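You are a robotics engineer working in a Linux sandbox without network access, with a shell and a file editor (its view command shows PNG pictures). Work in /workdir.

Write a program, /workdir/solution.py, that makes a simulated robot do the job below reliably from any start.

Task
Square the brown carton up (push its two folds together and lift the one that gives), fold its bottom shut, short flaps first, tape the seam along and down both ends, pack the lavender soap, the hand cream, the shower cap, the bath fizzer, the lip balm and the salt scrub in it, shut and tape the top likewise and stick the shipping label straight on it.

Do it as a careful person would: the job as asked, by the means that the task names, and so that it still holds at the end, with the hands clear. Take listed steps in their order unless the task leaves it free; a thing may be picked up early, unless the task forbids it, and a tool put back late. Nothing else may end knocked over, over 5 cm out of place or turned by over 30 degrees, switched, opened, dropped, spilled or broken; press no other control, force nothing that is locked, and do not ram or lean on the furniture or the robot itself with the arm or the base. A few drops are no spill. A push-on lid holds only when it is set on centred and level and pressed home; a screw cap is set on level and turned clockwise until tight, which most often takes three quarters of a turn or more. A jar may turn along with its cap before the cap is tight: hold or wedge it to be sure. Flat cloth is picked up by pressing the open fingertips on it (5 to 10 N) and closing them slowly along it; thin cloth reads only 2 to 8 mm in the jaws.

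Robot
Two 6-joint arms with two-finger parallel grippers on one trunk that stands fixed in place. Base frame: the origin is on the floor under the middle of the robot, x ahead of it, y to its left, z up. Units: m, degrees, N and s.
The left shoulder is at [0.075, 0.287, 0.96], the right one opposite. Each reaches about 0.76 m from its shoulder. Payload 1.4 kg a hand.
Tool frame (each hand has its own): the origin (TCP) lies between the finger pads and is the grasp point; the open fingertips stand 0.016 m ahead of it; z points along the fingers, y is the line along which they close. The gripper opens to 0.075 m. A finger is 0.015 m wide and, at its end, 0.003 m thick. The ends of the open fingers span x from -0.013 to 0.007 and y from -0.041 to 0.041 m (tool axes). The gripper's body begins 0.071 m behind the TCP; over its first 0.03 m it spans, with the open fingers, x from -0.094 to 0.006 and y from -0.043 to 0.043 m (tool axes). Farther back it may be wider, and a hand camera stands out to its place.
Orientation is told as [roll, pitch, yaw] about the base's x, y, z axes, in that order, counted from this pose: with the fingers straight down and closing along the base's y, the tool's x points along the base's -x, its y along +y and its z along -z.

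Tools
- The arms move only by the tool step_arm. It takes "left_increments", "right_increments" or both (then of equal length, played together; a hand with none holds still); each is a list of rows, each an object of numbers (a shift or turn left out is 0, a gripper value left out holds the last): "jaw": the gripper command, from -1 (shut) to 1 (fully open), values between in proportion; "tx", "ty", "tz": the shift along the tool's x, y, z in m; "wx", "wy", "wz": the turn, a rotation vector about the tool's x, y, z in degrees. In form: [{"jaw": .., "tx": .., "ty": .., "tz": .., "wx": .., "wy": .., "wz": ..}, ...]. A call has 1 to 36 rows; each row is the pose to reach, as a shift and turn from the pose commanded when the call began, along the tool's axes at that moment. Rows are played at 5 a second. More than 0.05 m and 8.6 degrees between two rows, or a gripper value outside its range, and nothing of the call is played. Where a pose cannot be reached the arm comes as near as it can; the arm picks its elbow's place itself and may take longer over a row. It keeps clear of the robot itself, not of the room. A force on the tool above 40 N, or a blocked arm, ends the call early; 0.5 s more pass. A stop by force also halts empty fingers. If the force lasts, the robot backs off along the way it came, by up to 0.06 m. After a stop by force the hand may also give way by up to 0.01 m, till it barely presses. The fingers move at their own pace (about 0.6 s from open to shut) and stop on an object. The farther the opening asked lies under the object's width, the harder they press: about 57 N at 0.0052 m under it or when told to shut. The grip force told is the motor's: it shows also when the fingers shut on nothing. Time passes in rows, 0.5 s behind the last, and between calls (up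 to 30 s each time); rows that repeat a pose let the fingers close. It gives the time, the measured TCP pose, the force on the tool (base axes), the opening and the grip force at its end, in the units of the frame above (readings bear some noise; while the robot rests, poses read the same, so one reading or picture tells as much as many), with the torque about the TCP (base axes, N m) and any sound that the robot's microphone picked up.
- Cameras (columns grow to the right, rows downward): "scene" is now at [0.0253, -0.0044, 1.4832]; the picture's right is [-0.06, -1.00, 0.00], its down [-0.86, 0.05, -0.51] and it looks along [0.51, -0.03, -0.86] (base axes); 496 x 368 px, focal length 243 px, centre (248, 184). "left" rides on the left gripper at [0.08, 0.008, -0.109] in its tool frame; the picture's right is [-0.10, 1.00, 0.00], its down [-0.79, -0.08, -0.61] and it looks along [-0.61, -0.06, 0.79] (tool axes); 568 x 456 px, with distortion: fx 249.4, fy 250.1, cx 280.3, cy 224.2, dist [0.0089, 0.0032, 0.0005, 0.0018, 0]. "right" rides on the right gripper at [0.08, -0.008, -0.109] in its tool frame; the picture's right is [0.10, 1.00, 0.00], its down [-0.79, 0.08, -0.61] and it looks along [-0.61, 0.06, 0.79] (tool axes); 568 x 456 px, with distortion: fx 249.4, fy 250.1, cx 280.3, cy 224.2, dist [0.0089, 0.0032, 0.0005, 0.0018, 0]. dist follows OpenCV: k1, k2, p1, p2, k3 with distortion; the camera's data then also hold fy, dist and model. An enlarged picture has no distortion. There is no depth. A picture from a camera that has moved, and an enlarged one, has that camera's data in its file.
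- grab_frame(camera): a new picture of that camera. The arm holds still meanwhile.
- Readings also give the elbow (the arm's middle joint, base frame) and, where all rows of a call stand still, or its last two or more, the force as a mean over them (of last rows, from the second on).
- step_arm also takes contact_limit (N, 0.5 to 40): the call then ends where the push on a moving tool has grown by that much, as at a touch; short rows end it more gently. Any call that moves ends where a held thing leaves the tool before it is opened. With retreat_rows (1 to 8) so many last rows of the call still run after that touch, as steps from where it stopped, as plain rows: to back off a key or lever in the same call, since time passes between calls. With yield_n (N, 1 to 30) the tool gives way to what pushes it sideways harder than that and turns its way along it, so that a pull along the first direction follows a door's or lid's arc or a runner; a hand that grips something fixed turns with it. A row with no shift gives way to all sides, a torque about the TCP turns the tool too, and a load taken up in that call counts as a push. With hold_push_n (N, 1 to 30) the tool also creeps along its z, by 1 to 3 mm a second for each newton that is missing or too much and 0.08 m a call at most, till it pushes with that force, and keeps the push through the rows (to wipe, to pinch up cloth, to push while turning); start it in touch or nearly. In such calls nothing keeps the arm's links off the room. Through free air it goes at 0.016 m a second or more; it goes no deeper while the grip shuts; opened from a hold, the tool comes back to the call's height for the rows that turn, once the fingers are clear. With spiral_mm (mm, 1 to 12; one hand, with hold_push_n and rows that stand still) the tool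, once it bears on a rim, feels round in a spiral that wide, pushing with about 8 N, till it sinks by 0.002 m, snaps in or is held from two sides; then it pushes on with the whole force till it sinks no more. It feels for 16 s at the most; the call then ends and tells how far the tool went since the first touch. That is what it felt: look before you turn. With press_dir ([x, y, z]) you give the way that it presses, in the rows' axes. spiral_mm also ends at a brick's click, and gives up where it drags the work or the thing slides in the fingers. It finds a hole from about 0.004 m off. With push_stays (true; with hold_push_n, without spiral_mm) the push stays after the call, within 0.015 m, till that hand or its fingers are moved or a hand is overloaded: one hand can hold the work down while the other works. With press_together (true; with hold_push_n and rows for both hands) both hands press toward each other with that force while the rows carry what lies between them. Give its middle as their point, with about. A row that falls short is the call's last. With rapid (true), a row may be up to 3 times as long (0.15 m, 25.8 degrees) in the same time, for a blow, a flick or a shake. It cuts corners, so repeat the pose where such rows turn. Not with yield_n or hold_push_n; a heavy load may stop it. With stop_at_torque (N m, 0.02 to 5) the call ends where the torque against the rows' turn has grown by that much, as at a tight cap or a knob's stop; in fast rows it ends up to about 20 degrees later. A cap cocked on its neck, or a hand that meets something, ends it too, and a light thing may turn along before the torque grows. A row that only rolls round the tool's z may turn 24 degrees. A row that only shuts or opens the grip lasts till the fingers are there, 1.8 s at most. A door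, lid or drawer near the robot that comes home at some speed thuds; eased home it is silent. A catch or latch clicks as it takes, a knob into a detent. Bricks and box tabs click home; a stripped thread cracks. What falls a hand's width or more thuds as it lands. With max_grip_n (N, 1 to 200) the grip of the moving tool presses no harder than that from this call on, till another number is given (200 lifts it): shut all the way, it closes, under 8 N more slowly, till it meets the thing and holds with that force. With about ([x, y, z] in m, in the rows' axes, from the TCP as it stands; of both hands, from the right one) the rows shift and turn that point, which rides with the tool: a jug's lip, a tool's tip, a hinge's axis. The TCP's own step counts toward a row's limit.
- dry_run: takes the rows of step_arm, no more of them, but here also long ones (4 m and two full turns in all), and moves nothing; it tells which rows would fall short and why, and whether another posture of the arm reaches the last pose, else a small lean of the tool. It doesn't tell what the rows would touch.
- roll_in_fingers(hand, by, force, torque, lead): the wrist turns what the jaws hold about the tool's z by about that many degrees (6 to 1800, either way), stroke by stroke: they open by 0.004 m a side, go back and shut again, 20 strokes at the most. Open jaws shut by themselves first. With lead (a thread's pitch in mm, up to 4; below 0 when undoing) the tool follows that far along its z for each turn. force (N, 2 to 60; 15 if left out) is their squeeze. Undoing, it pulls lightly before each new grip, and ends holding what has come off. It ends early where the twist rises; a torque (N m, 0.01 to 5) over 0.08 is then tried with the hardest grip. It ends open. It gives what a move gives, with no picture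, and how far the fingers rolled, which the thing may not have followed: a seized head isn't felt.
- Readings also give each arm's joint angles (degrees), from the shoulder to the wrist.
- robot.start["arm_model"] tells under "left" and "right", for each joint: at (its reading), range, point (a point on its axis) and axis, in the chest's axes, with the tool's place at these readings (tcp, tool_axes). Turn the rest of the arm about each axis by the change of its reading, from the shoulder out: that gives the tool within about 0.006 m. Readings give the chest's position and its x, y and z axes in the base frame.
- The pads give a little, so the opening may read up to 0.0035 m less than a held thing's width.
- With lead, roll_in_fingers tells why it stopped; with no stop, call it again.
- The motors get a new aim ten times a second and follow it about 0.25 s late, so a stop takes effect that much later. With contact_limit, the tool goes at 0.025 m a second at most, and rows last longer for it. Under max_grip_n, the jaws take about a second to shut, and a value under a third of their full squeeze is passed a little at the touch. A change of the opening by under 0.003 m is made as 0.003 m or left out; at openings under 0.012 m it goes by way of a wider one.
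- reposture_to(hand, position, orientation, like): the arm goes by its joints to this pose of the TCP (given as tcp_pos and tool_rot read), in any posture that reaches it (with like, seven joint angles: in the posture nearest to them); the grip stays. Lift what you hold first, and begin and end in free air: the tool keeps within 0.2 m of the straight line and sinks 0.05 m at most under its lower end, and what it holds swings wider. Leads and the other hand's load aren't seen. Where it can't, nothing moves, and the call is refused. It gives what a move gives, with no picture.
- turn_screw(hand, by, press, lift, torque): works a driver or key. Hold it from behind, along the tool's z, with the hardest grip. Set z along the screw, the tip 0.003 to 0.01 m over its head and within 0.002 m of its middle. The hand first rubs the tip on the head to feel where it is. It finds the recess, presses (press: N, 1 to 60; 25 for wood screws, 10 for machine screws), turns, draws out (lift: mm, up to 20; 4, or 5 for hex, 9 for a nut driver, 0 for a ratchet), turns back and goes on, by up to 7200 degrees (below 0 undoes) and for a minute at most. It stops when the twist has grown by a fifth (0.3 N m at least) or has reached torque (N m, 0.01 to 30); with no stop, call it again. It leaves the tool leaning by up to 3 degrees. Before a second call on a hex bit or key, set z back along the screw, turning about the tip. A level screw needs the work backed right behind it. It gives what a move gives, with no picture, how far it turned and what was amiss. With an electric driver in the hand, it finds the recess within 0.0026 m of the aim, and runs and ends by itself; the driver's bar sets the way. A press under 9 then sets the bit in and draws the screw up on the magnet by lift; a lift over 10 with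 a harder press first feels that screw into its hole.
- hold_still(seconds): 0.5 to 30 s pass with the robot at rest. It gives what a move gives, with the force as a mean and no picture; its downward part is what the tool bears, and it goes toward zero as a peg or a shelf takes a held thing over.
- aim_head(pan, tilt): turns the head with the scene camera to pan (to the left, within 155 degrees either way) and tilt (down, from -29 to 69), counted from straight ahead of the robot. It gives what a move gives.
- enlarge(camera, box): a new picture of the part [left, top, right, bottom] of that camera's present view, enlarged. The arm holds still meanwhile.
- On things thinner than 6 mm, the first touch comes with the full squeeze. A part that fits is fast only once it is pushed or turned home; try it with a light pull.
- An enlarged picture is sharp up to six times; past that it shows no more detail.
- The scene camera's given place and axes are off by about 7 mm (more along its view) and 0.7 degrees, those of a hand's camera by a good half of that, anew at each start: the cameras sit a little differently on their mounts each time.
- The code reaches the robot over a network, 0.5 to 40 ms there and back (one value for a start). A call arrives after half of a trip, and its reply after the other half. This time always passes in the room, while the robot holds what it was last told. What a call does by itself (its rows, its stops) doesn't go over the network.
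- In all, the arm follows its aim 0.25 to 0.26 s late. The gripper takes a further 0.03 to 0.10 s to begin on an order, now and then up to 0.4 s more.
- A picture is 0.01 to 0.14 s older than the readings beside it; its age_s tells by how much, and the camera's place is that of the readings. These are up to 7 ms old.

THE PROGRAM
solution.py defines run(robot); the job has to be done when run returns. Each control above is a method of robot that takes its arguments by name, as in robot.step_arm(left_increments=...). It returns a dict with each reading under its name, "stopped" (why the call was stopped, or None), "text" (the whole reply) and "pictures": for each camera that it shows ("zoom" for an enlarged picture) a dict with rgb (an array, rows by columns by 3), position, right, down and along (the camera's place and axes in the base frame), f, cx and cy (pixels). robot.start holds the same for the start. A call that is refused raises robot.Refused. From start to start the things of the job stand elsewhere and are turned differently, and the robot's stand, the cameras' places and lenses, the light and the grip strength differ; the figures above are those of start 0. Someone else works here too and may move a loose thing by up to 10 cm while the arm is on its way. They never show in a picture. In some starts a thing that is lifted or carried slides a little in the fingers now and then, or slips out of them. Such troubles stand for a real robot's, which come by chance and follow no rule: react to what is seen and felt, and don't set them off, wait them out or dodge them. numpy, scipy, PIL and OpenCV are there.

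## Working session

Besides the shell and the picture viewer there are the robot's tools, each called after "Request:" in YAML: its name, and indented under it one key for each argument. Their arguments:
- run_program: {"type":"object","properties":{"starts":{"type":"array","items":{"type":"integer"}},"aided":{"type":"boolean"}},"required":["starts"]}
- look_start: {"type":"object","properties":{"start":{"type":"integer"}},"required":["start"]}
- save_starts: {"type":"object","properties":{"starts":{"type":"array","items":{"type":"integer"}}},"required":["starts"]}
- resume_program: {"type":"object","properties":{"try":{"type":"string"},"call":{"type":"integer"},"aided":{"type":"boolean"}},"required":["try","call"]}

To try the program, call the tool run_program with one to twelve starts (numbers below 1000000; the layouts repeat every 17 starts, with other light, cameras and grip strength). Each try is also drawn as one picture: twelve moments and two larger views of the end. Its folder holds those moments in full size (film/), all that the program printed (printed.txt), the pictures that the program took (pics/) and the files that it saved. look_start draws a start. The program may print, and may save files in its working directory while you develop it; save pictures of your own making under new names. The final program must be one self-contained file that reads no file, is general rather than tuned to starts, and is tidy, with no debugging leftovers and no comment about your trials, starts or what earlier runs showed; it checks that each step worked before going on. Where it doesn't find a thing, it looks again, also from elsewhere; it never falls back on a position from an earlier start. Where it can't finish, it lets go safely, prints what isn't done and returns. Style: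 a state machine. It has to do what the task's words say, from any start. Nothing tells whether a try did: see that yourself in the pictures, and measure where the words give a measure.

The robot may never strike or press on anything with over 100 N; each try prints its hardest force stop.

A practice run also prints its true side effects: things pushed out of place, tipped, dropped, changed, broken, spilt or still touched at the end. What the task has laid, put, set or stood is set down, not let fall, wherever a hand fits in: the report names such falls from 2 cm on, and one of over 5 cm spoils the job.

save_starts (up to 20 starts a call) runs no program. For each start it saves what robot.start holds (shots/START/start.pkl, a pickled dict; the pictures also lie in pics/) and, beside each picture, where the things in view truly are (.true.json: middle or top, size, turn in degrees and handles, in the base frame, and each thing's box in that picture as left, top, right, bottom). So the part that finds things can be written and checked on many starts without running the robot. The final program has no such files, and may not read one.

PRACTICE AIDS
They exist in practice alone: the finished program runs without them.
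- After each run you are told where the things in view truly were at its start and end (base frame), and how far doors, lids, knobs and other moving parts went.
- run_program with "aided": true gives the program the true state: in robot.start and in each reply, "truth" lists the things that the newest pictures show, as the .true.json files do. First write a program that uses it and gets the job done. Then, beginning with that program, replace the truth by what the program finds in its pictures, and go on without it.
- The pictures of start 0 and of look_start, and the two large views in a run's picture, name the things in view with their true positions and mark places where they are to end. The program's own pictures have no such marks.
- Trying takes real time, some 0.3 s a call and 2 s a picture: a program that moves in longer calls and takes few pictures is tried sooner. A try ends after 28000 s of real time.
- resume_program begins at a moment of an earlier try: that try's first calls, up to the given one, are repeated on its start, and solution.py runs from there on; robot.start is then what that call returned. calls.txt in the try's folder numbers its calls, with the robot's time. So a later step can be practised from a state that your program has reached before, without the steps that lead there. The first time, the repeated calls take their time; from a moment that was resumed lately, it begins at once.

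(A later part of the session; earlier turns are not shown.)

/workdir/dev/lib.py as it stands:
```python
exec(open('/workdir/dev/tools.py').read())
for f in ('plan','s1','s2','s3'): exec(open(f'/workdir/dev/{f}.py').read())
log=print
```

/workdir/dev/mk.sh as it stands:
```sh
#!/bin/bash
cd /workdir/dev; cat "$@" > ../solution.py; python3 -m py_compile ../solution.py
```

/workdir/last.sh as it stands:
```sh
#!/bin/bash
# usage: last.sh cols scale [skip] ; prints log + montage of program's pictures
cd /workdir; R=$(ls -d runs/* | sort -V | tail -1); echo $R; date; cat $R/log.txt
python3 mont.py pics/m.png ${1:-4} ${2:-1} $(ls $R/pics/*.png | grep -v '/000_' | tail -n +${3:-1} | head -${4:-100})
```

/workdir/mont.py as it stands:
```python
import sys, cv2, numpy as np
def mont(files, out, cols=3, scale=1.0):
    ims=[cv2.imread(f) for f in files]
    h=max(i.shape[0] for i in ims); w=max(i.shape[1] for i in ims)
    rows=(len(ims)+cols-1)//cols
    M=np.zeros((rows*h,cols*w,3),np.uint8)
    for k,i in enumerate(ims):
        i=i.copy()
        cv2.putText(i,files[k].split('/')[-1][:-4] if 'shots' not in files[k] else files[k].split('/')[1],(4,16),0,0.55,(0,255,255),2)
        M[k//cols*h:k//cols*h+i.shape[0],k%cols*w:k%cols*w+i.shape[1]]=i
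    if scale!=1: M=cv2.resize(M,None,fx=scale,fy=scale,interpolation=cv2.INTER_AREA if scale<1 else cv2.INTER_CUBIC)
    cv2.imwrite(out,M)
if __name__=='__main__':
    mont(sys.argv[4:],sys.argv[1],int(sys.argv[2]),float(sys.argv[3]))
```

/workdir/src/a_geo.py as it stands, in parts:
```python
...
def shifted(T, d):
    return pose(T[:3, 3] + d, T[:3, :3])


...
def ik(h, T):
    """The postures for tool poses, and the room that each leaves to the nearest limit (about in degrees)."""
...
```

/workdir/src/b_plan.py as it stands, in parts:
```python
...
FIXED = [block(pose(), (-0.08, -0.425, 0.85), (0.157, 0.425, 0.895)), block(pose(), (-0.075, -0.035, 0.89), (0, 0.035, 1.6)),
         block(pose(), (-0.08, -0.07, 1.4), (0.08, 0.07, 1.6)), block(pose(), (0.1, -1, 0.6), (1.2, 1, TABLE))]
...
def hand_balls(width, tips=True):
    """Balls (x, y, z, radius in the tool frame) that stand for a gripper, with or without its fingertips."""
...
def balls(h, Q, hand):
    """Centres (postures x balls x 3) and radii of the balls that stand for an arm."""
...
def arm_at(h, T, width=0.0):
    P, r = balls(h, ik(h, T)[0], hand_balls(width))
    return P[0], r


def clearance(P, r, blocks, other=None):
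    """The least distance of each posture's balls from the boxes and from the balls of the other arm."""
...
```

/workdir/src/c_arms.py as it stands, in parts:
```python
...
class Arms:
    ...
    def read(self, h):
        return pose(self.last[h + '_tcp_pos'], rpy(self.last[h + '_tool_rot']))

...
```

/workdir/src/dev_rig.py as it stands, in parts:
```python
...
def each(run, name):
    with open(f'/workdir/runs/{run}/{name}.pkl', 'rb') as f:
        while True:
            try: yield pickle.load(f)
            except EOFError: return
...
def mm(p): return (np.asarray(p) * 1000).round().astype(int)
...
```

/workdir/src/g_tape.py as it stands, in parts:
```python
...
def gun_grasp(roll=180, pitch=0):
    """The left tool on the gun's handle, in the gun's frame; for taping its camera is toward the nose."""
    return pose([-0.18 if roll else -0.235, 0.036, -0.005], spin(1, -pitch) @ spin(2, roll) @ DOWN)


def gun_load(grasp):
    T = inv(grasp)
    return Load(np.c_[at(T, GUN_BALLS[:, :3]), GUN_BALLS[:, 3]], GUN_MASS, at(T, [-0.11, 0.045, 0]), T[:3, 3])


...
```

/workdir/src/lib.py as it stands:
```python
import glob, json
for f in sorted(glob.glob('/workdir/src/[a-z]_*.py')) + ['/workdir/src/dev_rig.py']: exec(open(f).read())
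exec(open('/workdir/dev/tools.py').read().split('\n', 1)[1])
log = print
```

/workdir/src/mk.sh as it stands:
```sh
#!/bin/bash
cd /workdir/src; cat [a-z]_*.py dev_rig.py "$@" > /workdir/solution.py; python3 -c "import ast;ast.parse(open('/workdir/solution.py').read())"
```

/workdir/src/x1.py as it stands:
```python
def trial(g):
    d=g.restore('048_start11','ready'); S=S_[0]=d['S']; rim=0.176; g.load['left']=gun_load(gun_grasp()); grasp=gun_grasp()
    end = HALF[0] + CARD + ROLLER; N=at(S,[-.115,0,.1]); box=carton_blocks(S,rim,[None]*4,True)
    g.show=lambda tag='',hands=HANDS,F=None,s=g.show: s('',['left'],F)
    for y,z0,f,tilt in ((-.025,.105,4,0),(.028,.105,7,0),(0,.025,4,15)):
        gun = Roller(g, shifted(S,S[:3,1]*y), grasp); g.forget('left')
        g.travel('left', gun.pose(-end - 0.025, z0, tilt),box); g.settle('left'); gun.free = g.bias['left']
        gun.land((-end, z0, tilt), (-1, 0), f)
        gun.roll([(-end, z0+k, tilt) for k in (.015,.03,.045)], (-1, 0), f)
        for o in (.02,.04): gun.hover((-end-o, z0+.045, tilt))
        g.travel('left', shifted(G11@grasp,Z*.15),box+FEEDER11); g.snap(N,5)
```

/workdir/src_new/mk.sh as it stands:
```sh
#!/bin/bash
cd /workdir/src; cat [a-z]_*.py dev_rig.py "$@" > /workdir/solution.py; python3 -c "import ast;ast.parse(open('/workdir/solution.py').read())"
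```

Request:
resume_program:
  try: "048_start11"
  call: 233
  aided: true

```text
start 11: the program ran to its end; ended at 316 s after 10 calls; force stops 0; side effects: pc carton back bottom is still touched; pc carton front bottom is still touched; pc gun is still touched; picture: runs/065_start11/film.png
truly, at the start (base frame, m): lavender soap middle [0.336, -0.424, 0.758], turned -1.0 degrees; brown carton inside top [0.382, 0.14, 0.818], turned -79.0 degrees; hand cream middle [0.356, -0.34, 0.759], turned -7.0 degrees; shower cap middle [0.342, -0.254, 0.757], turned -1.0 degrees; bath fizzer middle [0.457, -0.262, 0.762], turned -7.0 degrees; lip balm middle [0.459, -0.347, 0.754], turned -4.0 degrees; salt scrub middle [0.441, -0.428, 0.762], turned -4.0 degrees; shipping label middle [0.589, 0.221, 0.815], turned -99.0 degrees; brown carton front bottom flap middle [0.339, 0.132, 0.742], turned to 0.0 degrees (shut 90.0, open 0.0); brown carton back bottom flap middle [0.367, -0.015, 0.751], turned to 0.0 degrees (shut 90.0, open 0.0); brown carton left bottom flap middle [0.336, 0.167, 0.748], turned to 0.0 degrees (shut 90.0, open 0.0); brown carton right bottom flap middle [0.377, -0.049, 0.744], turned to -0.0 degrees (shut 90.0, open 0.0); gift tray middle [0.391, -0.342, 0.745], turned -4.0 degrees; brown carton back wall middle [0.454, 0.001, 0.751], turned to 178.0 degrees (shut 90.0, open 0.0); brown carton left wall middle [0.419, 0.183, 0.748], turned to 2.0 degrees (shut 90.0, open 0.0); brown carton right wall middle [0.461, -0.034, 0.744], turned to 2.0 degrees (shut 90.0, open 0.0)
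truly, at the end (base frame, m): brown carton middle [0.349, 0.082, 0.866], turned -144.0 degrees; lavender soap middle [0.336, -0.424, 0.758], turned -1.0 degrees; brown carton inside top [0.394, 0.02, 0.911], turned -144.0 degrees; hand cream middle [0.356, -0.34, 0.759], turned -7.0 degrees; shower cap middle [0.342, -0.254, 0.757], turned -1.0 degrees; bath fizzer middle [0.457, -0.262, 0.762], turned -7.0 degrees; lip balm middle [0.459, -0.347, 0.754], turned -4.0 degrees; salt scrub middle [0.441, -0.428, 0.762], turned -4.0 degrees; shipping label middle [0.589, 0.221, 0.815], turned -99.0 degrees; brown carton back bottom flap middle [0.413, -0.014, 0.917], turned to 90.3 degrees (shut 90.0, open 0.0); brown carton left bottom flap middle [0.451, 0.063, 0.913], turned to 90.0 degrees (shut 90.0, open 0.0); brown carton front bottom flap middle [0.371, 0.051, 0.917], turned to 90.3 degrees (shut 90.0, open 0.0); red tape gun middle [0.264, -0.113, 1.024], turned 10.0 degrees; brown carton back wall middle [0.435, -0.045, 0.866], turned to 92.2 degrees (shut 90.0, open 0.0); brown carton back top flap middle [0.435, -0.045, 0.778], turned to 0.2 degrees (shut 90.0, open 0.0); brown carton front top flap middle [0.35, 0.081, 0.778], turned to 2.2 degrees (shut 90.0, open 0.0)
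truly, parts that move: brown carton front bottom flap turns from 90 (shut) to 0 (open) degrees: 0 at the start, 0 to 90.3 on the way, 90.3 at the end; brown carton back bottom flap turns from 90 (shut) to 0 (open) degrees: 0 at the start, 0 to 90.3 on the way, 90.3 at the end; brown carton left bottom flap turns from 90 (shut) to 0 (open) degrees: 0 at the start, 0 to 90 on the way, 90 at the end; brown carton right bottom flap turns from 90 (shut) to 0 (open) degrees: -0 at the start, -0 to -0 on the way, -0 at the end; brown carton back wall turns from 90 (shut) to 0 (open) degrees: 178 at the start, 92.2 to 178 on the way, 92.2 at the end; brown carton left wall turns from 90 (shut) to 0 (open) degrees: 2 at the start, 2 to 2 on the way, 2 at the end; brown carton right wall turns from 90 (shut) to 0 (open) degrees: 2 at the start, 2 to 2 on the way, 2 at the end; brown carton front top flap turns from 90 (shut) to 0 (open) degrees: 3.1 at the start, 2.2 to 3.1 on the way, 2.2 at the end
```

```bash
cd /workdir; ./last.sh 3 1 1 | sed 's/np.float64//g'| cut -c1-90; python3 mont.py pics/m.png 3 1 $(ls $(ls -d runs/* | sort -V | tail -1)/pics/*_zoom.png | tail -3)
```

```text
runs/065_start11
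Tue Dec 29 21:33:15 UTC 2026
[239]  l [-132  -27  106] e[-7 -2  1] 2d F[6 0 1] w22
[240]  l [-133  -25  106] e[-7  0  1] 1d F[3 2 0] w22
[241]  l [-133  -28  123] e[ 0 -3  3] 1d F[3 0 2] w22
[242]  l [-133  -26  134] e[ 0 -1 -1] 1d F[5 0 3] w22
   call 243 | left hand out of reach, approached as far as the arm can: row 2 (row 2: the 
TROUBLE an arm is in the way of the other
[243]  l [304 -74 883] e[0 0 0] 0d F[4 1 4] w22
```

View /workdir/pics/m.png

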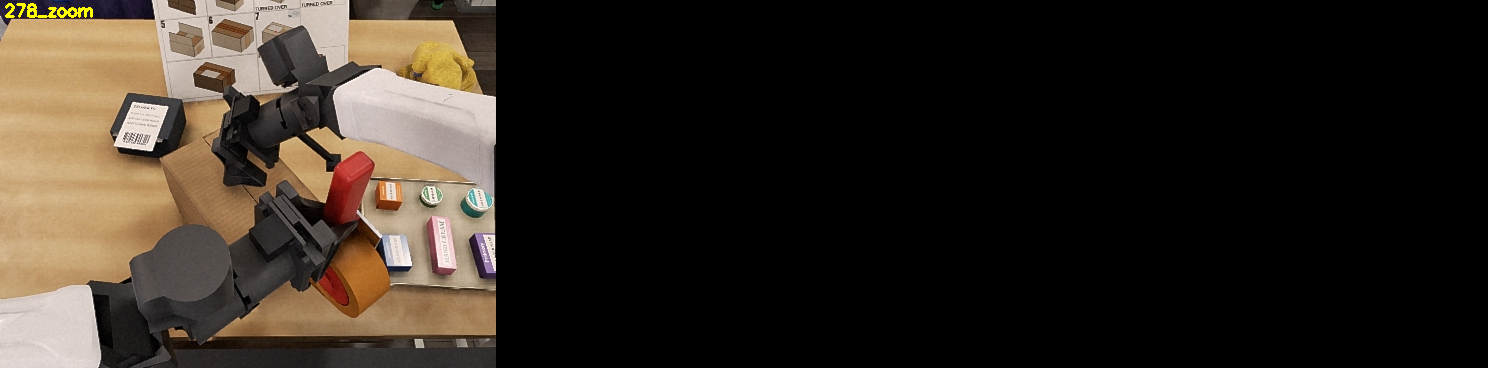

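```bash
cd /workdir; grep -h "out of reach" runs/06[45]_start11/log.txt; cat > dev/k14.py <<'E'
exec(open('/workdir/src/lib.py').read())
for run,n in (('065_start11',242),('064_start11',250)):
    d=next(d for d in each(run,'states') if d['n']==n); gr=gun_grasp(); hand=np.r_[hand_balls(.022),gun_load(gr).balls]
    O,ro=arm_at('right',d['aim']['right'],.066)
    for up in (0,.015,.03,.06,.1):
        Q,room=ik('left',shifted(d['aim']['left'],Z*up)); P,r=balls('left',Q,hand); D=np.linalg.norm(P[0][:,None]-O,axis=-1)-r[:,None]-ro
        i,j=np.unravel_index(D.argmin(),D.shape); D2=D[:-7]; i2,j2=np.unravel_index(D2.argmin(),D2.shape)
        print(run,up,room.round(),Q.round(),mm(D.min()),i,len(r),j,len(ro),'| no gun',mm(D2.min()),i2,j2,'fixed',mm(clearance(P,r,FIXED)))
E
python3 dev/k14.py
```

```text
   call 251 | left hand out of reach, approached as far as the arm can: row 7 (row 7: the arm would meet the other arm; short by 0.003 m and 0.0 degrees) / the right forearm leant on something, up to 5 N
   call 243 | left hand out of reach, approached as far as the arm can: row 2 (row 2: the arm would meet the other arm; short by 0.006 m and 0.0 degrees) / the right forearm leant on something, up to 4 N
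065_start11 0 37.0 [ 67.  -4. 138. -43. 103.  -0.] -4 72 73 6 66 | no gun 50 36 8 fixed [66]
065_start11 0.015 40.0 [ 67.  -6. 135. -39. 103.  -0.] -9 72 73 6 66 | no gun 44 36 7 fixed [79]
065_start11 0.03 42.0 [ 67.  -8. 133. -35. 103.  -0.] -9 72 73 6 66 | no gun 35 32 7 fixed [90]
065_start11 0.06 47.0 [ 67. -10. 128. -28. 103.  -0.] -9 71 73 6 66 | no gun 13 30 7 fixed [113]
065_start11 0.1 55.0 [ 67. -11. 120. -18. 103.  -0.] -8 30 73 6 66 | no gun -8 30 6 fixed [113]
064_start11 0 28.0 [ 78.   9. 140. -60. 114.  -0.] 59 72 73 5 66 | no gun 94 43 6 fixed [-8]
064_start11 0.015 32.0 [ 78.   7. 139. -56. 114.  -0.] 46 72 73 5 66 | no gun 85 43 6 fixed [2]
064_start11 0.03 37.0 [ 78.   4. 137. -51. 114.  -0.] 34 72 73 5 66 | no gun 77 43 6 fixed [13]
064_start11 0.06 41.0 [ 78.  -0. 134. -43. 114.  -0.] 13 72 73 5 66 | no gun 63 43 5 fixed [37]
064_start11 0.1 47.0 [ 78.  -4. 128. -33. 114.  -0.] -8 72 73 4 66 | no gun 46 39 5 fixed [65]
```

```bash
cd /workdir; sed -i 's/((-.025,.105,4,0),(.028,.105,7,0),(0,.025,4,15))/((0,.105,4,0),(.05,.105,7,0),(.01,.025,4,15))/; s/for o in (.02,.04)/for o in (.02,.035)/' src/x1.py; src/mk.sh x1.py
```

```text
(no output)
```

Request:
resume_program:
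  try: "048_start11"
  call: 233
  aided: true

```text
start 11: the program ran to its end; ended at 361 s after 30 calls; force stops 0; side effects: pc carton back bottom is still touched; pc carton front bottom is still touched; pc gun is still touched; picture: runs/066_start11/film.png
truly, at the start (base frame, m): lavender soap middle [0.336, -0.424, 0.758], turned -1.0 degrees; brown carton inside top [0.382, 0.14, 0.818], turned -79.0 degrees; hand cream middle [0.356, -0.34, 0.759], turned -7.0 degrees; shower cap middle [0.342, -0.254, 0.757], turned -1.0 degrees; bath fizzer middle [0.457, -0.262, 0.762], turned -7.0 degrees; lip balm middle [0.459, -0.347, 0.754], turned -4.0 degrees; salt scrub middle [0.441, -0.428, 0.762], turned -4.0 degrees; shipping label middle [0.589, 0.221, 0.815], turned -99.0 degrees; brown carton front bottom flap middle [0.339, 0.132, 0.742], turned to 0.0 degrees (shut 90.0, open 0.0); brown carton back bottom flap middle [0.367, -0.015, 0.751], turned to 0.0 degrees (shut 90.0, open 0.0); brown carton left bottom flap middle [0.336, 0.167, 0.748], turned to 0.0 degrees (shut 90.0, open 0.0); brown carton right bottom flap middle [0.377, -0.049, 0.744], turned to -0.0 degrees (shut 90.0, open 0.0); gift tray middle [0.391, -0.342, 0.745], turned -4.0 degrees; brown carton back wall middle [0.454, 0.001, 0.751], turned to 178.0 degrees (shut 90.0, open 0.0); brown carton left wall middle [0.419, 0.183, 0.748], turned to 2.0 degrees (shut 90.0, open 0.0); brown carton right wall middle [0.461, -0.034, 0.744], turned to 2.0 degrees (shut 90.0, open 0.0)
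truly, at the end (base frame, m): brown carton middle [0.38, 0.102, 0.866], turned -147.0 degrees; lavender soap middle [0.336, -0.424, 0.758], turned -1.0 degrees; brown carton inside top [0.422, 0.038, 0.911], turned -147.0 degrees; hand cream middle [0.356, -0.34, 0.759], turned -7.0 degrees; shower cap middle [0.342, -0.254, 0.757], turned -1.0 degrees; bath fizzer middle [0.457, -0.262, 0.762], turned -7.0 degrees; lip balm middle [0.459, -0.347, 0.754], turned -4.0 degrees; salt scrub middle [0.441, -0.428, 0.762], turned -4.0 degrees; shipping label middle [0.589, 0.221, 0.815], turned -99.0 degrees; brown carton back bottom flap middle [0.439, 0.003, 0.917], turned to 90.3 degrees (shut 90.0, open 0.0); brown carton front bottom flap middle [0.401, 0.07, 0.917], turned to 90.3 degrees (shut 90.0, open 0.0); red tape gun middle [0.398, 0.488, 0.919], turned -55.0 degrees; brown carton right bottom flap middle [0.359, -0.005, 0.913], turned to 90.0 degrees (shut 90.0, open 0.0); brown carton back wall middle [0.46, -0.029, 0.866], turned to 92.2 degrees (shut 90.0, open 0.0); brown carton right wall middle [0.326, -0.025, 0.866], turned to 87.8 degrees (shut 90.0, open 0.0); brown carton back top flap middle [0.459, -0.029, 0.778], turned to 0.8 degrees (shut 90.0, open 0.0)
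truly, parts that move: brown carton front bottom flap turns from 90 (shut) to 0 (open) degrees: 0 at the start, 0 to 90.3 on the way, 90.3 at the end; brown carton back bottom flap turns from 90 (shut) to 0 (open) degrees: 0 at the start, 0 to 90.3 on the way, 90.3 at the end; brown carton left bottom flap turns from 90 (shut) to 0 (open) degrees: 0 at the start, 0 to 90 on the way, 90 at the end; brown carton right bottom flap turns from 90 (shut) to 0 (open) degrees: -0 at the start, -0 to 90 on the way, 90 at the end; brown carton back wall turns from 90 (shut) to 0 (open) degrees: 178 at the start, 92.2 to 178 on the way, 92.2 at the end; brown carton left wall turns from 90 (shut) to 0 (open) degrees: 2 at the start, 2 to 2 on the way, 2 at the end; brown carton right wall turns from 90 (shut) to 0 (open) degrees: 2 at the start, 2 to 87.8 on the way, 87.8 at the end; brown carton front top flap turns from 90 (shut) to 0 (open) degrees: 3.1 at the start, 1.1 to 3.1 on the way, 1.1 at the end
```

```bash
cd /workdir; ./last.sh 3 1 1 | sed 's/np.float64//g'| cut -c1-190; python3 mont.py pics/m.png 3 1 $(ls $(ls -d runs/* | sort -V | tail -1)/pics/*_zoom.png | tail -3)
```

```text
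runs/066_start11
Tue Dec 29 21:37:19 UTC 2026
[237]  l [-133   -2  105] e[-7 -2  0] 2d F[6 2 1] w22
[238]  l [-133   -1  107] e[-7 -1  2] 0d F[4 1 2] w22
[239]  l [-133   -4  123] e[ 0 -4  3] 1d F[ 3  2 -1] w22
   call 240 | heard: rip
[240]  l [-133   -3  137] e[ 0 -3  2] 1d F[6 1 2] w22
[241]  l [-133   -1  152] e[ 0 -1  2] 0d F[4 0 3] w22
[242]  l [-151    0  150] e[2 0 0] 0d F[-1 -2 -1] w22
[243]  l [-168    0  149] e[ 0  0 -1] 0d F[-1 -2  1] w22
   call 244 | heard: snap
       [349  81 866]y-144t90 bB=90 bw=92 fB=90 fT=2 rB=90 red tape gun [398 488 920] y-55 t1 z[889 951] rw=88
[254]  l [-112   50  108] e[13  0  3] 3d F[7 3 1] w22
[255]  l [-112   50  105] e[13  0  0] 1d F[ 7  2 -1] w22
[256]  l [-100   50  122] e[12  0  2] 3d F[ 6 -1  3] w22
[257]  l [-96  50 135] e[16  0  0] 2d F[ 6 -1  3] w22
[258]  l [-96  50 150] e[16  0  0] 2d F[ 6 -1  2] w22
[259]  l [-130   50  150] e[2 0 0] 0d F[0 0 0] w22
[260]  l [-146   49  150] e[ 1 -1  0] 0d F[-1 -2  1] w22
       [380 102 866]y-147t90 bB=90 bw=92 fB=90 fT=1 rB=90 red tape gun [398 488 919] y-55 t0 z[889 949] rw=88
TROUBLE there is no free way for the left arm
[263]  l [428 341 918] e[-5  0 -1] 1d F[2 0 0] w22
```

View /workdir/pics/m.png

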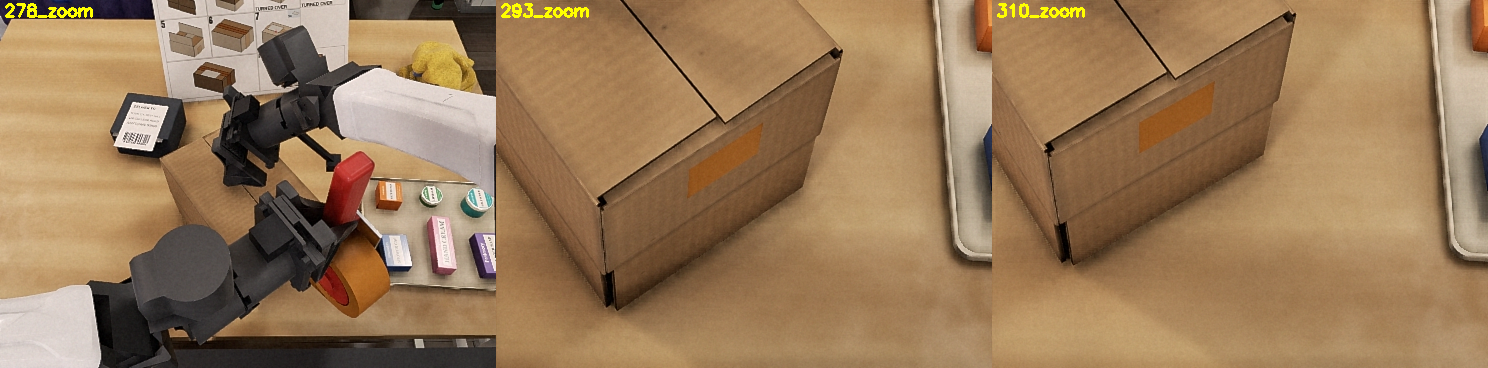

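```bash
cd /workdir; ls; ls src dev; wc -l src/*.py; cat src/mk.sh; cat src/a_geo.py src/b_plan.py
```

```text
__pycache__
dev
last.sh
mont.py
pics
runs
shots
solution.py
src
start0
dev:
ba0.pkl
ba1003.pkl
ba11.pkl
ba28.pkl
ba5.pkl
base.py
c1.py
c2.py
c3.py
c4.py
c5.py
e1.py
e10.py
e11.py
e12.py
e13.py
e14.py
e15.py
e16.py
e17.py
e18.py
e19.py
e2.py
e20.py
e3.py
e4.py
e5.py
e6.py
e7.py
e8.py
e9.py
fastik.py
k1.py
k10.py
k11.py
k12.py
k13.py
k14.py
k2.py
k3.py
k4.py
k5.py
k6.py
k7.py
k8.py
k9.py
layouts.pkl
lib.py
mk.sh
plan.py
s1.py
s2.py
s3.py
t1.py
tools.py

src:
a_geo.py
b_plan.py
c_arms.py
d_carton.py
dev_rig.py
f_flaps.py
g_tape.py
h_flip.py
i_pack.py
lib.py
mk.sh
x1.py
x2.py
  187 src/a_geo.py
  129 src/b_plan.py
  167 src/c_arms.py
   25 src/d_carton.py
   95 src/dev_rig.py
  161 src/f_flaps.py
  117 src/g_tape.py
   57 src/h_flip.py
   79 src/i_pack.py
    4 src/lib.py
   11 src/x1.py
   15 src/x2.py
 1047 total
#!/bin/bash
cd /workdir/src; cat [a-z]_*.py dev_rig.py "$@" > /workdir/solution.py; python3 -c "import ast;ast.parse(open('/workdir/solution.py').read())"
import cv2
import numpy as np
from scipy import sparse
from scipy.sparse.csgraph import connected_components
from scipy.spatial.transform import Rotation

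# ---------------------------------------------------------------- geometry

X, Y, Z = np.eye(3)
TABLE = 0.74


class Trouble(Exception):
    """A step did not work."""


def V(*a):
    return np.array(a, float)


def unit(v):
    return np.asarray(v, float) / np.linalg.norm(v)


def sin(deg):
    return np.sin(np.radians(deg))


def cos(deg):
    return np.cos(np.radians(deg))


def wrap(deg, period=360):
    return (deg + period / 2) % period - period / 2


def heading(v):
    return np.degrees(np.arctan2(v[1], v[0]))


def turn(axis, deg):
    return Rotation.from_rotvec(unit(axis) * np.radians(deg)).as_matrix()


def spin(k, deg):
    """Turns about axis k by an angle or an array of angles."""
    R = np.zeros(np.shape(deg) + (3, 3))
    i, j = (k + 1) % 3, (k + 2) % 3
    R[..., k, k] = 1
    R[..., i, i] = R[..., j, j] = cos(deg)
    R[..., j, i], R[..., i, j] = sin(deg), -sin(deg)
    return R


def axes(z, x=None, y=None):
    z = unit(z)
    x = np.cross(y, z) if x is None else x
    x = unit(x - z * np.dot(x, z))
    return np.column_stack([x, np.cross(z, x), z])


def pose(p=(0, 0, 0), R=np.eye(3)):
    T = np.eye(4)
    T[:3, :3], T[:3, 3] = R, p
    return T


def flat(x, y, yaw, z=TABLE):
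    return pose([x, y, z], spin(2, yaw))


def inv(T):
    return pose(-T[:3, :3].T @ T[:3, 3], T[:3, :3].T)


def at(T, p):
    return np.asarray(p, float) @ T[:3, :3].T + T[:3, 3]


def shifted(T, d):
    return pose(T[:3, 3] + d, T[:3, :3])


def about(T, point, axis, deg):
    R = turn(axis, deg)
    return pose(point + R @ (T[:3, 3] - point), R @ T[:3, :3])


def rotvec(R):
    return Rotation.from_matrix(R).as_rotvec()


def gap(A, B):
    """Distance and angle between two poses."""
    return V(np.linalg.norm(A[:3, 3] - B[:3, 3]), np.degrees(np.linalg.norm(rotvec(A[:3, :3].T @ B[:3, :3]))))


def blend(A, B, s):
    R = Rotation.from_rotvec(rotvec(A[:3, :3].T @ B[:3, :3]) * s).as_matrix()
    return pose(A[:3, 3] + s * (B[:3, 3] - A[:3, 3]), A[:3, :3] @ R)


def block(T, lo, hi):
    """A box given by two corners in the frame T."""
    return inv(T @ pose((V(*lo) + V(*hi)) / 2)), np.abs(V(*hi) - V(*lo)) / 2


# -------------------------------------------------------------- kinematics

HANDS = ('left', 'right')
SIDE = {'left': 1.0, 'right': -1.0}
OTHER = {'left': 'right', 'right': 'left'}
DOWN = np.diag([-1.0, 1, -1])
FLANGE = np.array([[0.0, 0, 1], [0, 1, 0], [-1, 0, 0]])
TOOL = V(0.044, 0, 0.1663)
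TIP = V(0, 0, 0.016)
LIMITS = np.array([[-148, 173], [-88, 118], [2, 175], [-88, 88], [2, 178], [-118, 118.0]])
SERVO = np.radians(V(350, 330, 330, 17, 17, 10))   # N m per degree between a joint and its command
FLEX = V(0, 0.04, 0.04, 0.45, 0.85, 0.8)           # degrees per N m that the motors do not read


def rpy(angles):
    return Rotation.from_euler('xyz', angles, degrees=True).as_matrix() @ DOWN


def tip(p, R, side=0.0):
    """The tool pose that has its fingertips, or the one at tool y = side, at p."""
    return pose(np.asarray(p, float) - R @ (TIP + Y * side), R)


def tip_of(T, side=0.0):
    return at(T, TIP + Y * side)


def links(h, Q):
    """For postures Q: the places of the joints from the shoulder out, and the axes of the link behind each."""
    s = SIDE[h]
    R1 = spin(2, -s * Q[..., 0])
    R2 = R1 @ spin(1, Q[..., 1])
    R3 = R2 @ spin(1, Q[..., 2] - 90)
    R4 = R3 @ spin(1, Q[..., 3])
    R5 = R4 @ spin(2, s * (Q[..., 4] - 90)) @ spin(0, -s * Q[..., 5]) @ FLANGE
    shoulder = V(0.06, 0.3 * s, 0.96) + R1 @ V(0.02, 0, 0)
    elbow = shoulder + R2 @ V(0, 0, 0.264)
    wrist = elbow + R3 @ V(0.245, 0, 0.06)
    return (shoulder, elbow, wrist, wrist + R4 @ V(0.074, 0, 0)), (R2, R3, R4, R5)


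def fk(h, q):
    p, R = links(h, q)
    return pose(p[3] + R[3] @ TOOL, R[3])


def ik(h, T):
    """The postures for tool poses, and the room that each leaves to the nearest limit (about in degrees)."""
    s, R = SIDE[h], T[..., :3, :3]
    w = T[..., :3, 3] - R @ TOOL - V(0.06, 0.3 * s, 0.96)
    swing = np.degrees(np.arctan2(w[..., 1], w[..., 0]))
    M = spin(2, -swing) @ R @ FLANGE.T
    yaw = np.degrees(np.arcsin(np.clip(M[..., 1, 0], -1, 1)))
    pitch = np.degrees(np.arctan2(-M[..., 2, 0], M[..., 0, 0]))
    roll = np.degrees(np.arctan2(-M[..., 1, 2], M[..., 1, 1]))
    out, up = np.hypot(w[..., 0], w[..., 1]) - 0.02 - 0.074 * cos(pitch), w[..., 2] + 0.074 * sin(pitch)
    d, a, b = np.hypot(out, up), 0.264, np.hypot(0.245, 0.06)
    q2 = np.degrees(np.arctan2(out, up) - np.arccos(np.clip((a * a + d * d - b * b) / (2 * a * d), -1, 1)))
    q3 = 180 + np.degrees(np.arctan2(0.06, 0.245) - np.arccos(np.clip((a * a + b * b - d * d) / (2 * a * b), -1, 1)))
    Q = np.stack([-s * swing, q2, q3, wrap(pitch - q2 - q3 + 90), 90 + s * yaw, -s * roll], -1)
    return Q, np.minimum(np.minimum(Q - LIMITS[:, 0], LIMITS[:, 1] - Q).min(-1), (a + b - d) * 333)


def jacobian(h, q, point):
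    """The motion of a point on the tool, and the tool's turn, for a radian of each joint."""
    s = SIDE[h]
    p, R = links(h, q)
    axis = np.array([-s * Z, R[0][:, 1], R[0][:, 1], R[0][:, 1], s * R[2][:, 2], -s * R[3][:, 2]])
    origin = np.array([V(0.06, 0.3 * s, 0.96), *p, p[3]])
    return np.r_[np.cross(axis, point - origin).T, axis.T]


def weight(h, q):
    """The torques of the arm's own weight on its joints."""
    (shoulder, elbow, wrist, flange), R = links(h, q)
    parts = [(1.0, (shoulder + elbow) / 2, 2), (0.9, (elbow + wrist) / 2, 3), (0.4, wrist, 3), (0.4, flange, 4),
             (0.8, flange + R[3] @ (TOOL + V(-0.032, 0, -0.092)), 6)]
    return sum(-9.81 * mass * jacobian(h, q, p)[2] * (np.arange(6) < n) for mass, p, n in parts)


# ---------------------------------------------------------------- planning

FIXED = [block(pose(), (-0.08, -0.425, 0.85), (0.157, 0.425, 0.895)), block(pose(), (-0.075, -0.035, 0.89), (0, 0.035, 1.6)),
         block(pose(), (-0.08, -0.07, 1.4), (0.08, 0.07, 1.6)), block(pose(), (0.1, -1, 0.6), (1.2, 1, TABLE))]
POSTURES = np.array([turn(spin(2, way) @ X, lean) @ spin(2, roll) @ DOWN for lean in range(0, 71, 10)
                     for way in np.linspace(0, 360, max(1, int(36 * sin(lean))), endpoint=False) for roll in range(0, 360, 15)])


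def hand_balls(width, tips=True):
    """Balls (x, y, z, radius in the tool frame) that stand for a gripper, with or without its fingertips."""
    finger = ((0.0145, -0.008, 0.0015), (0.003, -0.014, 0.003), (-0.01, -0.022, 0.0045), (-0.03, -0.048, 0.0075),
              (-0.045, -0.074, 0.01), (-0.06, -0.1, 0.012))
    out = [(x, s * (width / 2 + r), z, r) for s in (-1, 1) for z, back, r in finger[0 if tips else 2:]
           for x in np.linspace(back + r, 0.006 - r, 2 + int(-back / 0.03))]
    out += [(x, y, -0.081, 0.011) for x in np.linspace(-0.084, -0.004, 4) for y in (-0.033, 0, 0.033)]
    out += [(-0.044, 0, z, 0.036) for z in (-0.115, -0.14)]
    return np.array(out + [(0.088, 0, -0.12, 0.02)] + [(x, 0, -0.13, 0.01) for x in (0.005, 0.03, 0.055)])


def balls(h, Q, hand):
    """Centres (postures x balls x 3) and radii of the balls that stand for an arm."""
    (shoulder, elbow, wrist, flange), R = links(h, np.atleast_2d(Q))
    root = elbow + R[1] @ V(0.05, 0, 0.06)
    arm = [shoulder + (elbow - shoulder) * k for k in (0.5, 0.75, 1)] + [root + (wrist - root) * k for k in np.linspace(0, 1, 6)]
    arm += [flange + R[2] @ (Z * z) for z in (0, 0.04, 0.07)]
    tool = flange[:, None] + (hand[:, :3] + TOOL) @ R[3].transpose(0, 2, 1)
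    return np.concatenate([np.stack(arm, 1), tool], 1), np.r_[0.05, 0.05, 0.06, [0.04] * 5, 0.047, [0.04] * 3, hand[:, 3]]


def arm_at(h, T, width=0.0):
    P, r = balls(h, ik(h, T)[0], hand_balls(width))
    return P[0], r


def clearance(P, r, blocks, other=None):
    """The least distance of each posture's balls from the boxes and from the balls of the other arm."""
    best = np.full(len(P), 9.0)
    for Ti, half in blocks:
        d = np.abs(at(Ti, P)) - half
        best = np.minimum(best, (np.linalg.norm(np.maximum(d, 0), axis=-1) + np.minimum(d.max(-1), 0) - r).min(1))
    if other is not None:
        O, radius = other
        d = np.sqrt(np.maximum((P * P).sum(-1)[..., None] + (O * O).sum(-1) - 2 * P @ O.T, 0))
        best = np.minimum(best, (d - r[:, None] - radius).min((1, 2)))
    return best


def route(h, start, goal, hand, blocks, other, margin=0.025):
    """Postures from start to goal that keep the margin, or as much of it as the two ends allow."""
    scale, rng = V(1.5, 1.5, 1.2, 0.7, 0.6, 0.4), np.random.default_rng(0)

    def free(Q):
        return clearance(*balls(h, Q, hand), blocks, other)

    def clear(a, b):
        Q = a + (b - a) * np.linspace(0, 1, 2 + int(np.abs((b - a) * scale).max() / 3))[:, None]
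        near_ends = [c + 0.0005 * np.linalg.norm((Q - q) * scale, axis=1) for c, q in zip(ends, (start, goal))]
        return np.all(free(Q) >= np.minimum(margin, np.minimum(*near_ends)))

    ends = np.minimum(free([start, goal]) - 0.002, margin)
    if clear(start, goal):
        return [start, goal]
    trees = [[start]], [[goal]]
    for k in range(2000):
        q = start + (goal - start) * rng.uniform(-0.1, 1.1) + rng.normal(size=6) * (6 + k * 0.04) / scale
        q = np.clip(q, LIMITS[:, 0] + 6, LIMITS[:, 1] - 6)
        if free(q)[0] < margin:
            continue
        near = [min(tree, key=lambda way: np.linalg.norm((way[-1] - q) * scale) + 10 * len(way)) for tree in trees]
        linked = [clear(way[-1], q) for way in near]
        if all(linked):
            way, out, i = near[0] + [q] + near[1][::-1], [start], 0
            while i < len(way) - 1:
                i = next(j for j in range(len(way) - 1, i, -1) if j == i + 1 or clear(way[i], way[j]))
                out.append(way[i])
            return out
        for tree, way, ok in zip(trees, near, linked):
            if ok:
                tree.append(way + [q])
    raise Trouble(f'there is no free way for the {h} arm')


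def trace(h, points, scenes, others=None, width=0.0, side=0.0, cost_of=None, R=POSTURES):
    """Tool poses that take a fingertip through the points with reach and clearance to spare, turning little on the way."""
    hand, quat, stages = hand_balls(width, tips=False), Rotation.from_matrix(R).as_quat(), []
    for k, p in enumerate(points):
        T = np.tile(np.eye(4), (len(R), 1, 1))
        T[:, :3, :3], T[:, :3, 3] = R, p - R @ (TIP + Y * side)
        Q, room = ik(h, T)
        ok = np.flatnonzero(room > min(2, room.max() - 3))
        cost = 2 * np.maximum(0, 1 - room[ok] / 20) ** 2 + (0 if cost_of is None else cost_of(k, R[ok]))
        clear = clearance(*balls(h, Q[ok], hand), FIXED + list(scenes[k % len(scenes)]))
        cost += 2 * np.maximum(0, 1 - clear / 0.015) ** 2
        keep = np.argsort(cost)[:400]
        ok, cost, clear, back = ok[keep], cost[keep], clear[keep], None
        if others is not None:
            apart = clearance(*balls(h, Q[ok], hand), [], others[k % len(others)])
            cost += 3 * np.maximum(0, 1 - apart / 0.035) ** 2
            clear = np.minimum(clear, apart)  # dev
        if stages:
            move = np.degrees(2 * np.arccos(np.minimum(1, np.abs(quat[ok] @ quat[stages[-1][0]].T))))
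            total = stages[-1][1] + move / 60 + 0.3 * (move / 20) ** 2
            back, cost = total.argmin(1), cost + total.min(1)
        stages.append((ok, cost, back, T[ok], room[ok], clear))
    i, out = stages[-1][1].argmin(), []
    notes = []  # dev
    for _, _, back, T, room, clear in stages[::-1]:
        out.append(T[i])
        notes.append(f'{room[i]:.0f}/{clear[i] * 1000:.0f}')  # dev
        i = i if back is None else back[i]
    log('   trace', h, round(stages[-1][1].min(), 1), *notes[::-1])  # dev
    return out[::-1]


def choose(h, options, scenes, width=0.0, other=None, cost=0.0, hand=None):
    """Which path (options x steps x poses) has the most reach and clearance to spare; scenes holds each step's boxes."""
    Q, room = ik(h, np.asarray(options))
    room, hand = room.min(1), hand_balls(width, tips=False) if hand is None else hand
    ok = np.argsort(np.broadcast_to(cost, len(room)) - np.minimum(room, 20) / 15)[:400]
    clear, apart = np.full(len(room), -1.0), np.full(len(room), 9.0)
    steps = [balls(h, Q[ok, k], hand) for k in range(Q.shape[1])]
    clear[ok] = np.min([clearance(*b, FIXED + list(scenes[k % len(scenes)])) for k, b in enumerate(steps)], 0)
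    apart[ok] = np.min([clearance(*b, [], other) for b in steps], 0)
    spare = np.array([room / 15, clear / 0.01, apart / 0.03])
    i = int((np.minimum(spare.min(0), 1) + 0.1 * np.minimum(spare, 2).sum(0) - cost).argmax())
    log('   choose', h, i, f'room {room[i]:.0f} clear {clear[i] * 1000:.0f} apart {apart[i] * 1000:.0f}')  # dev
    return i
```

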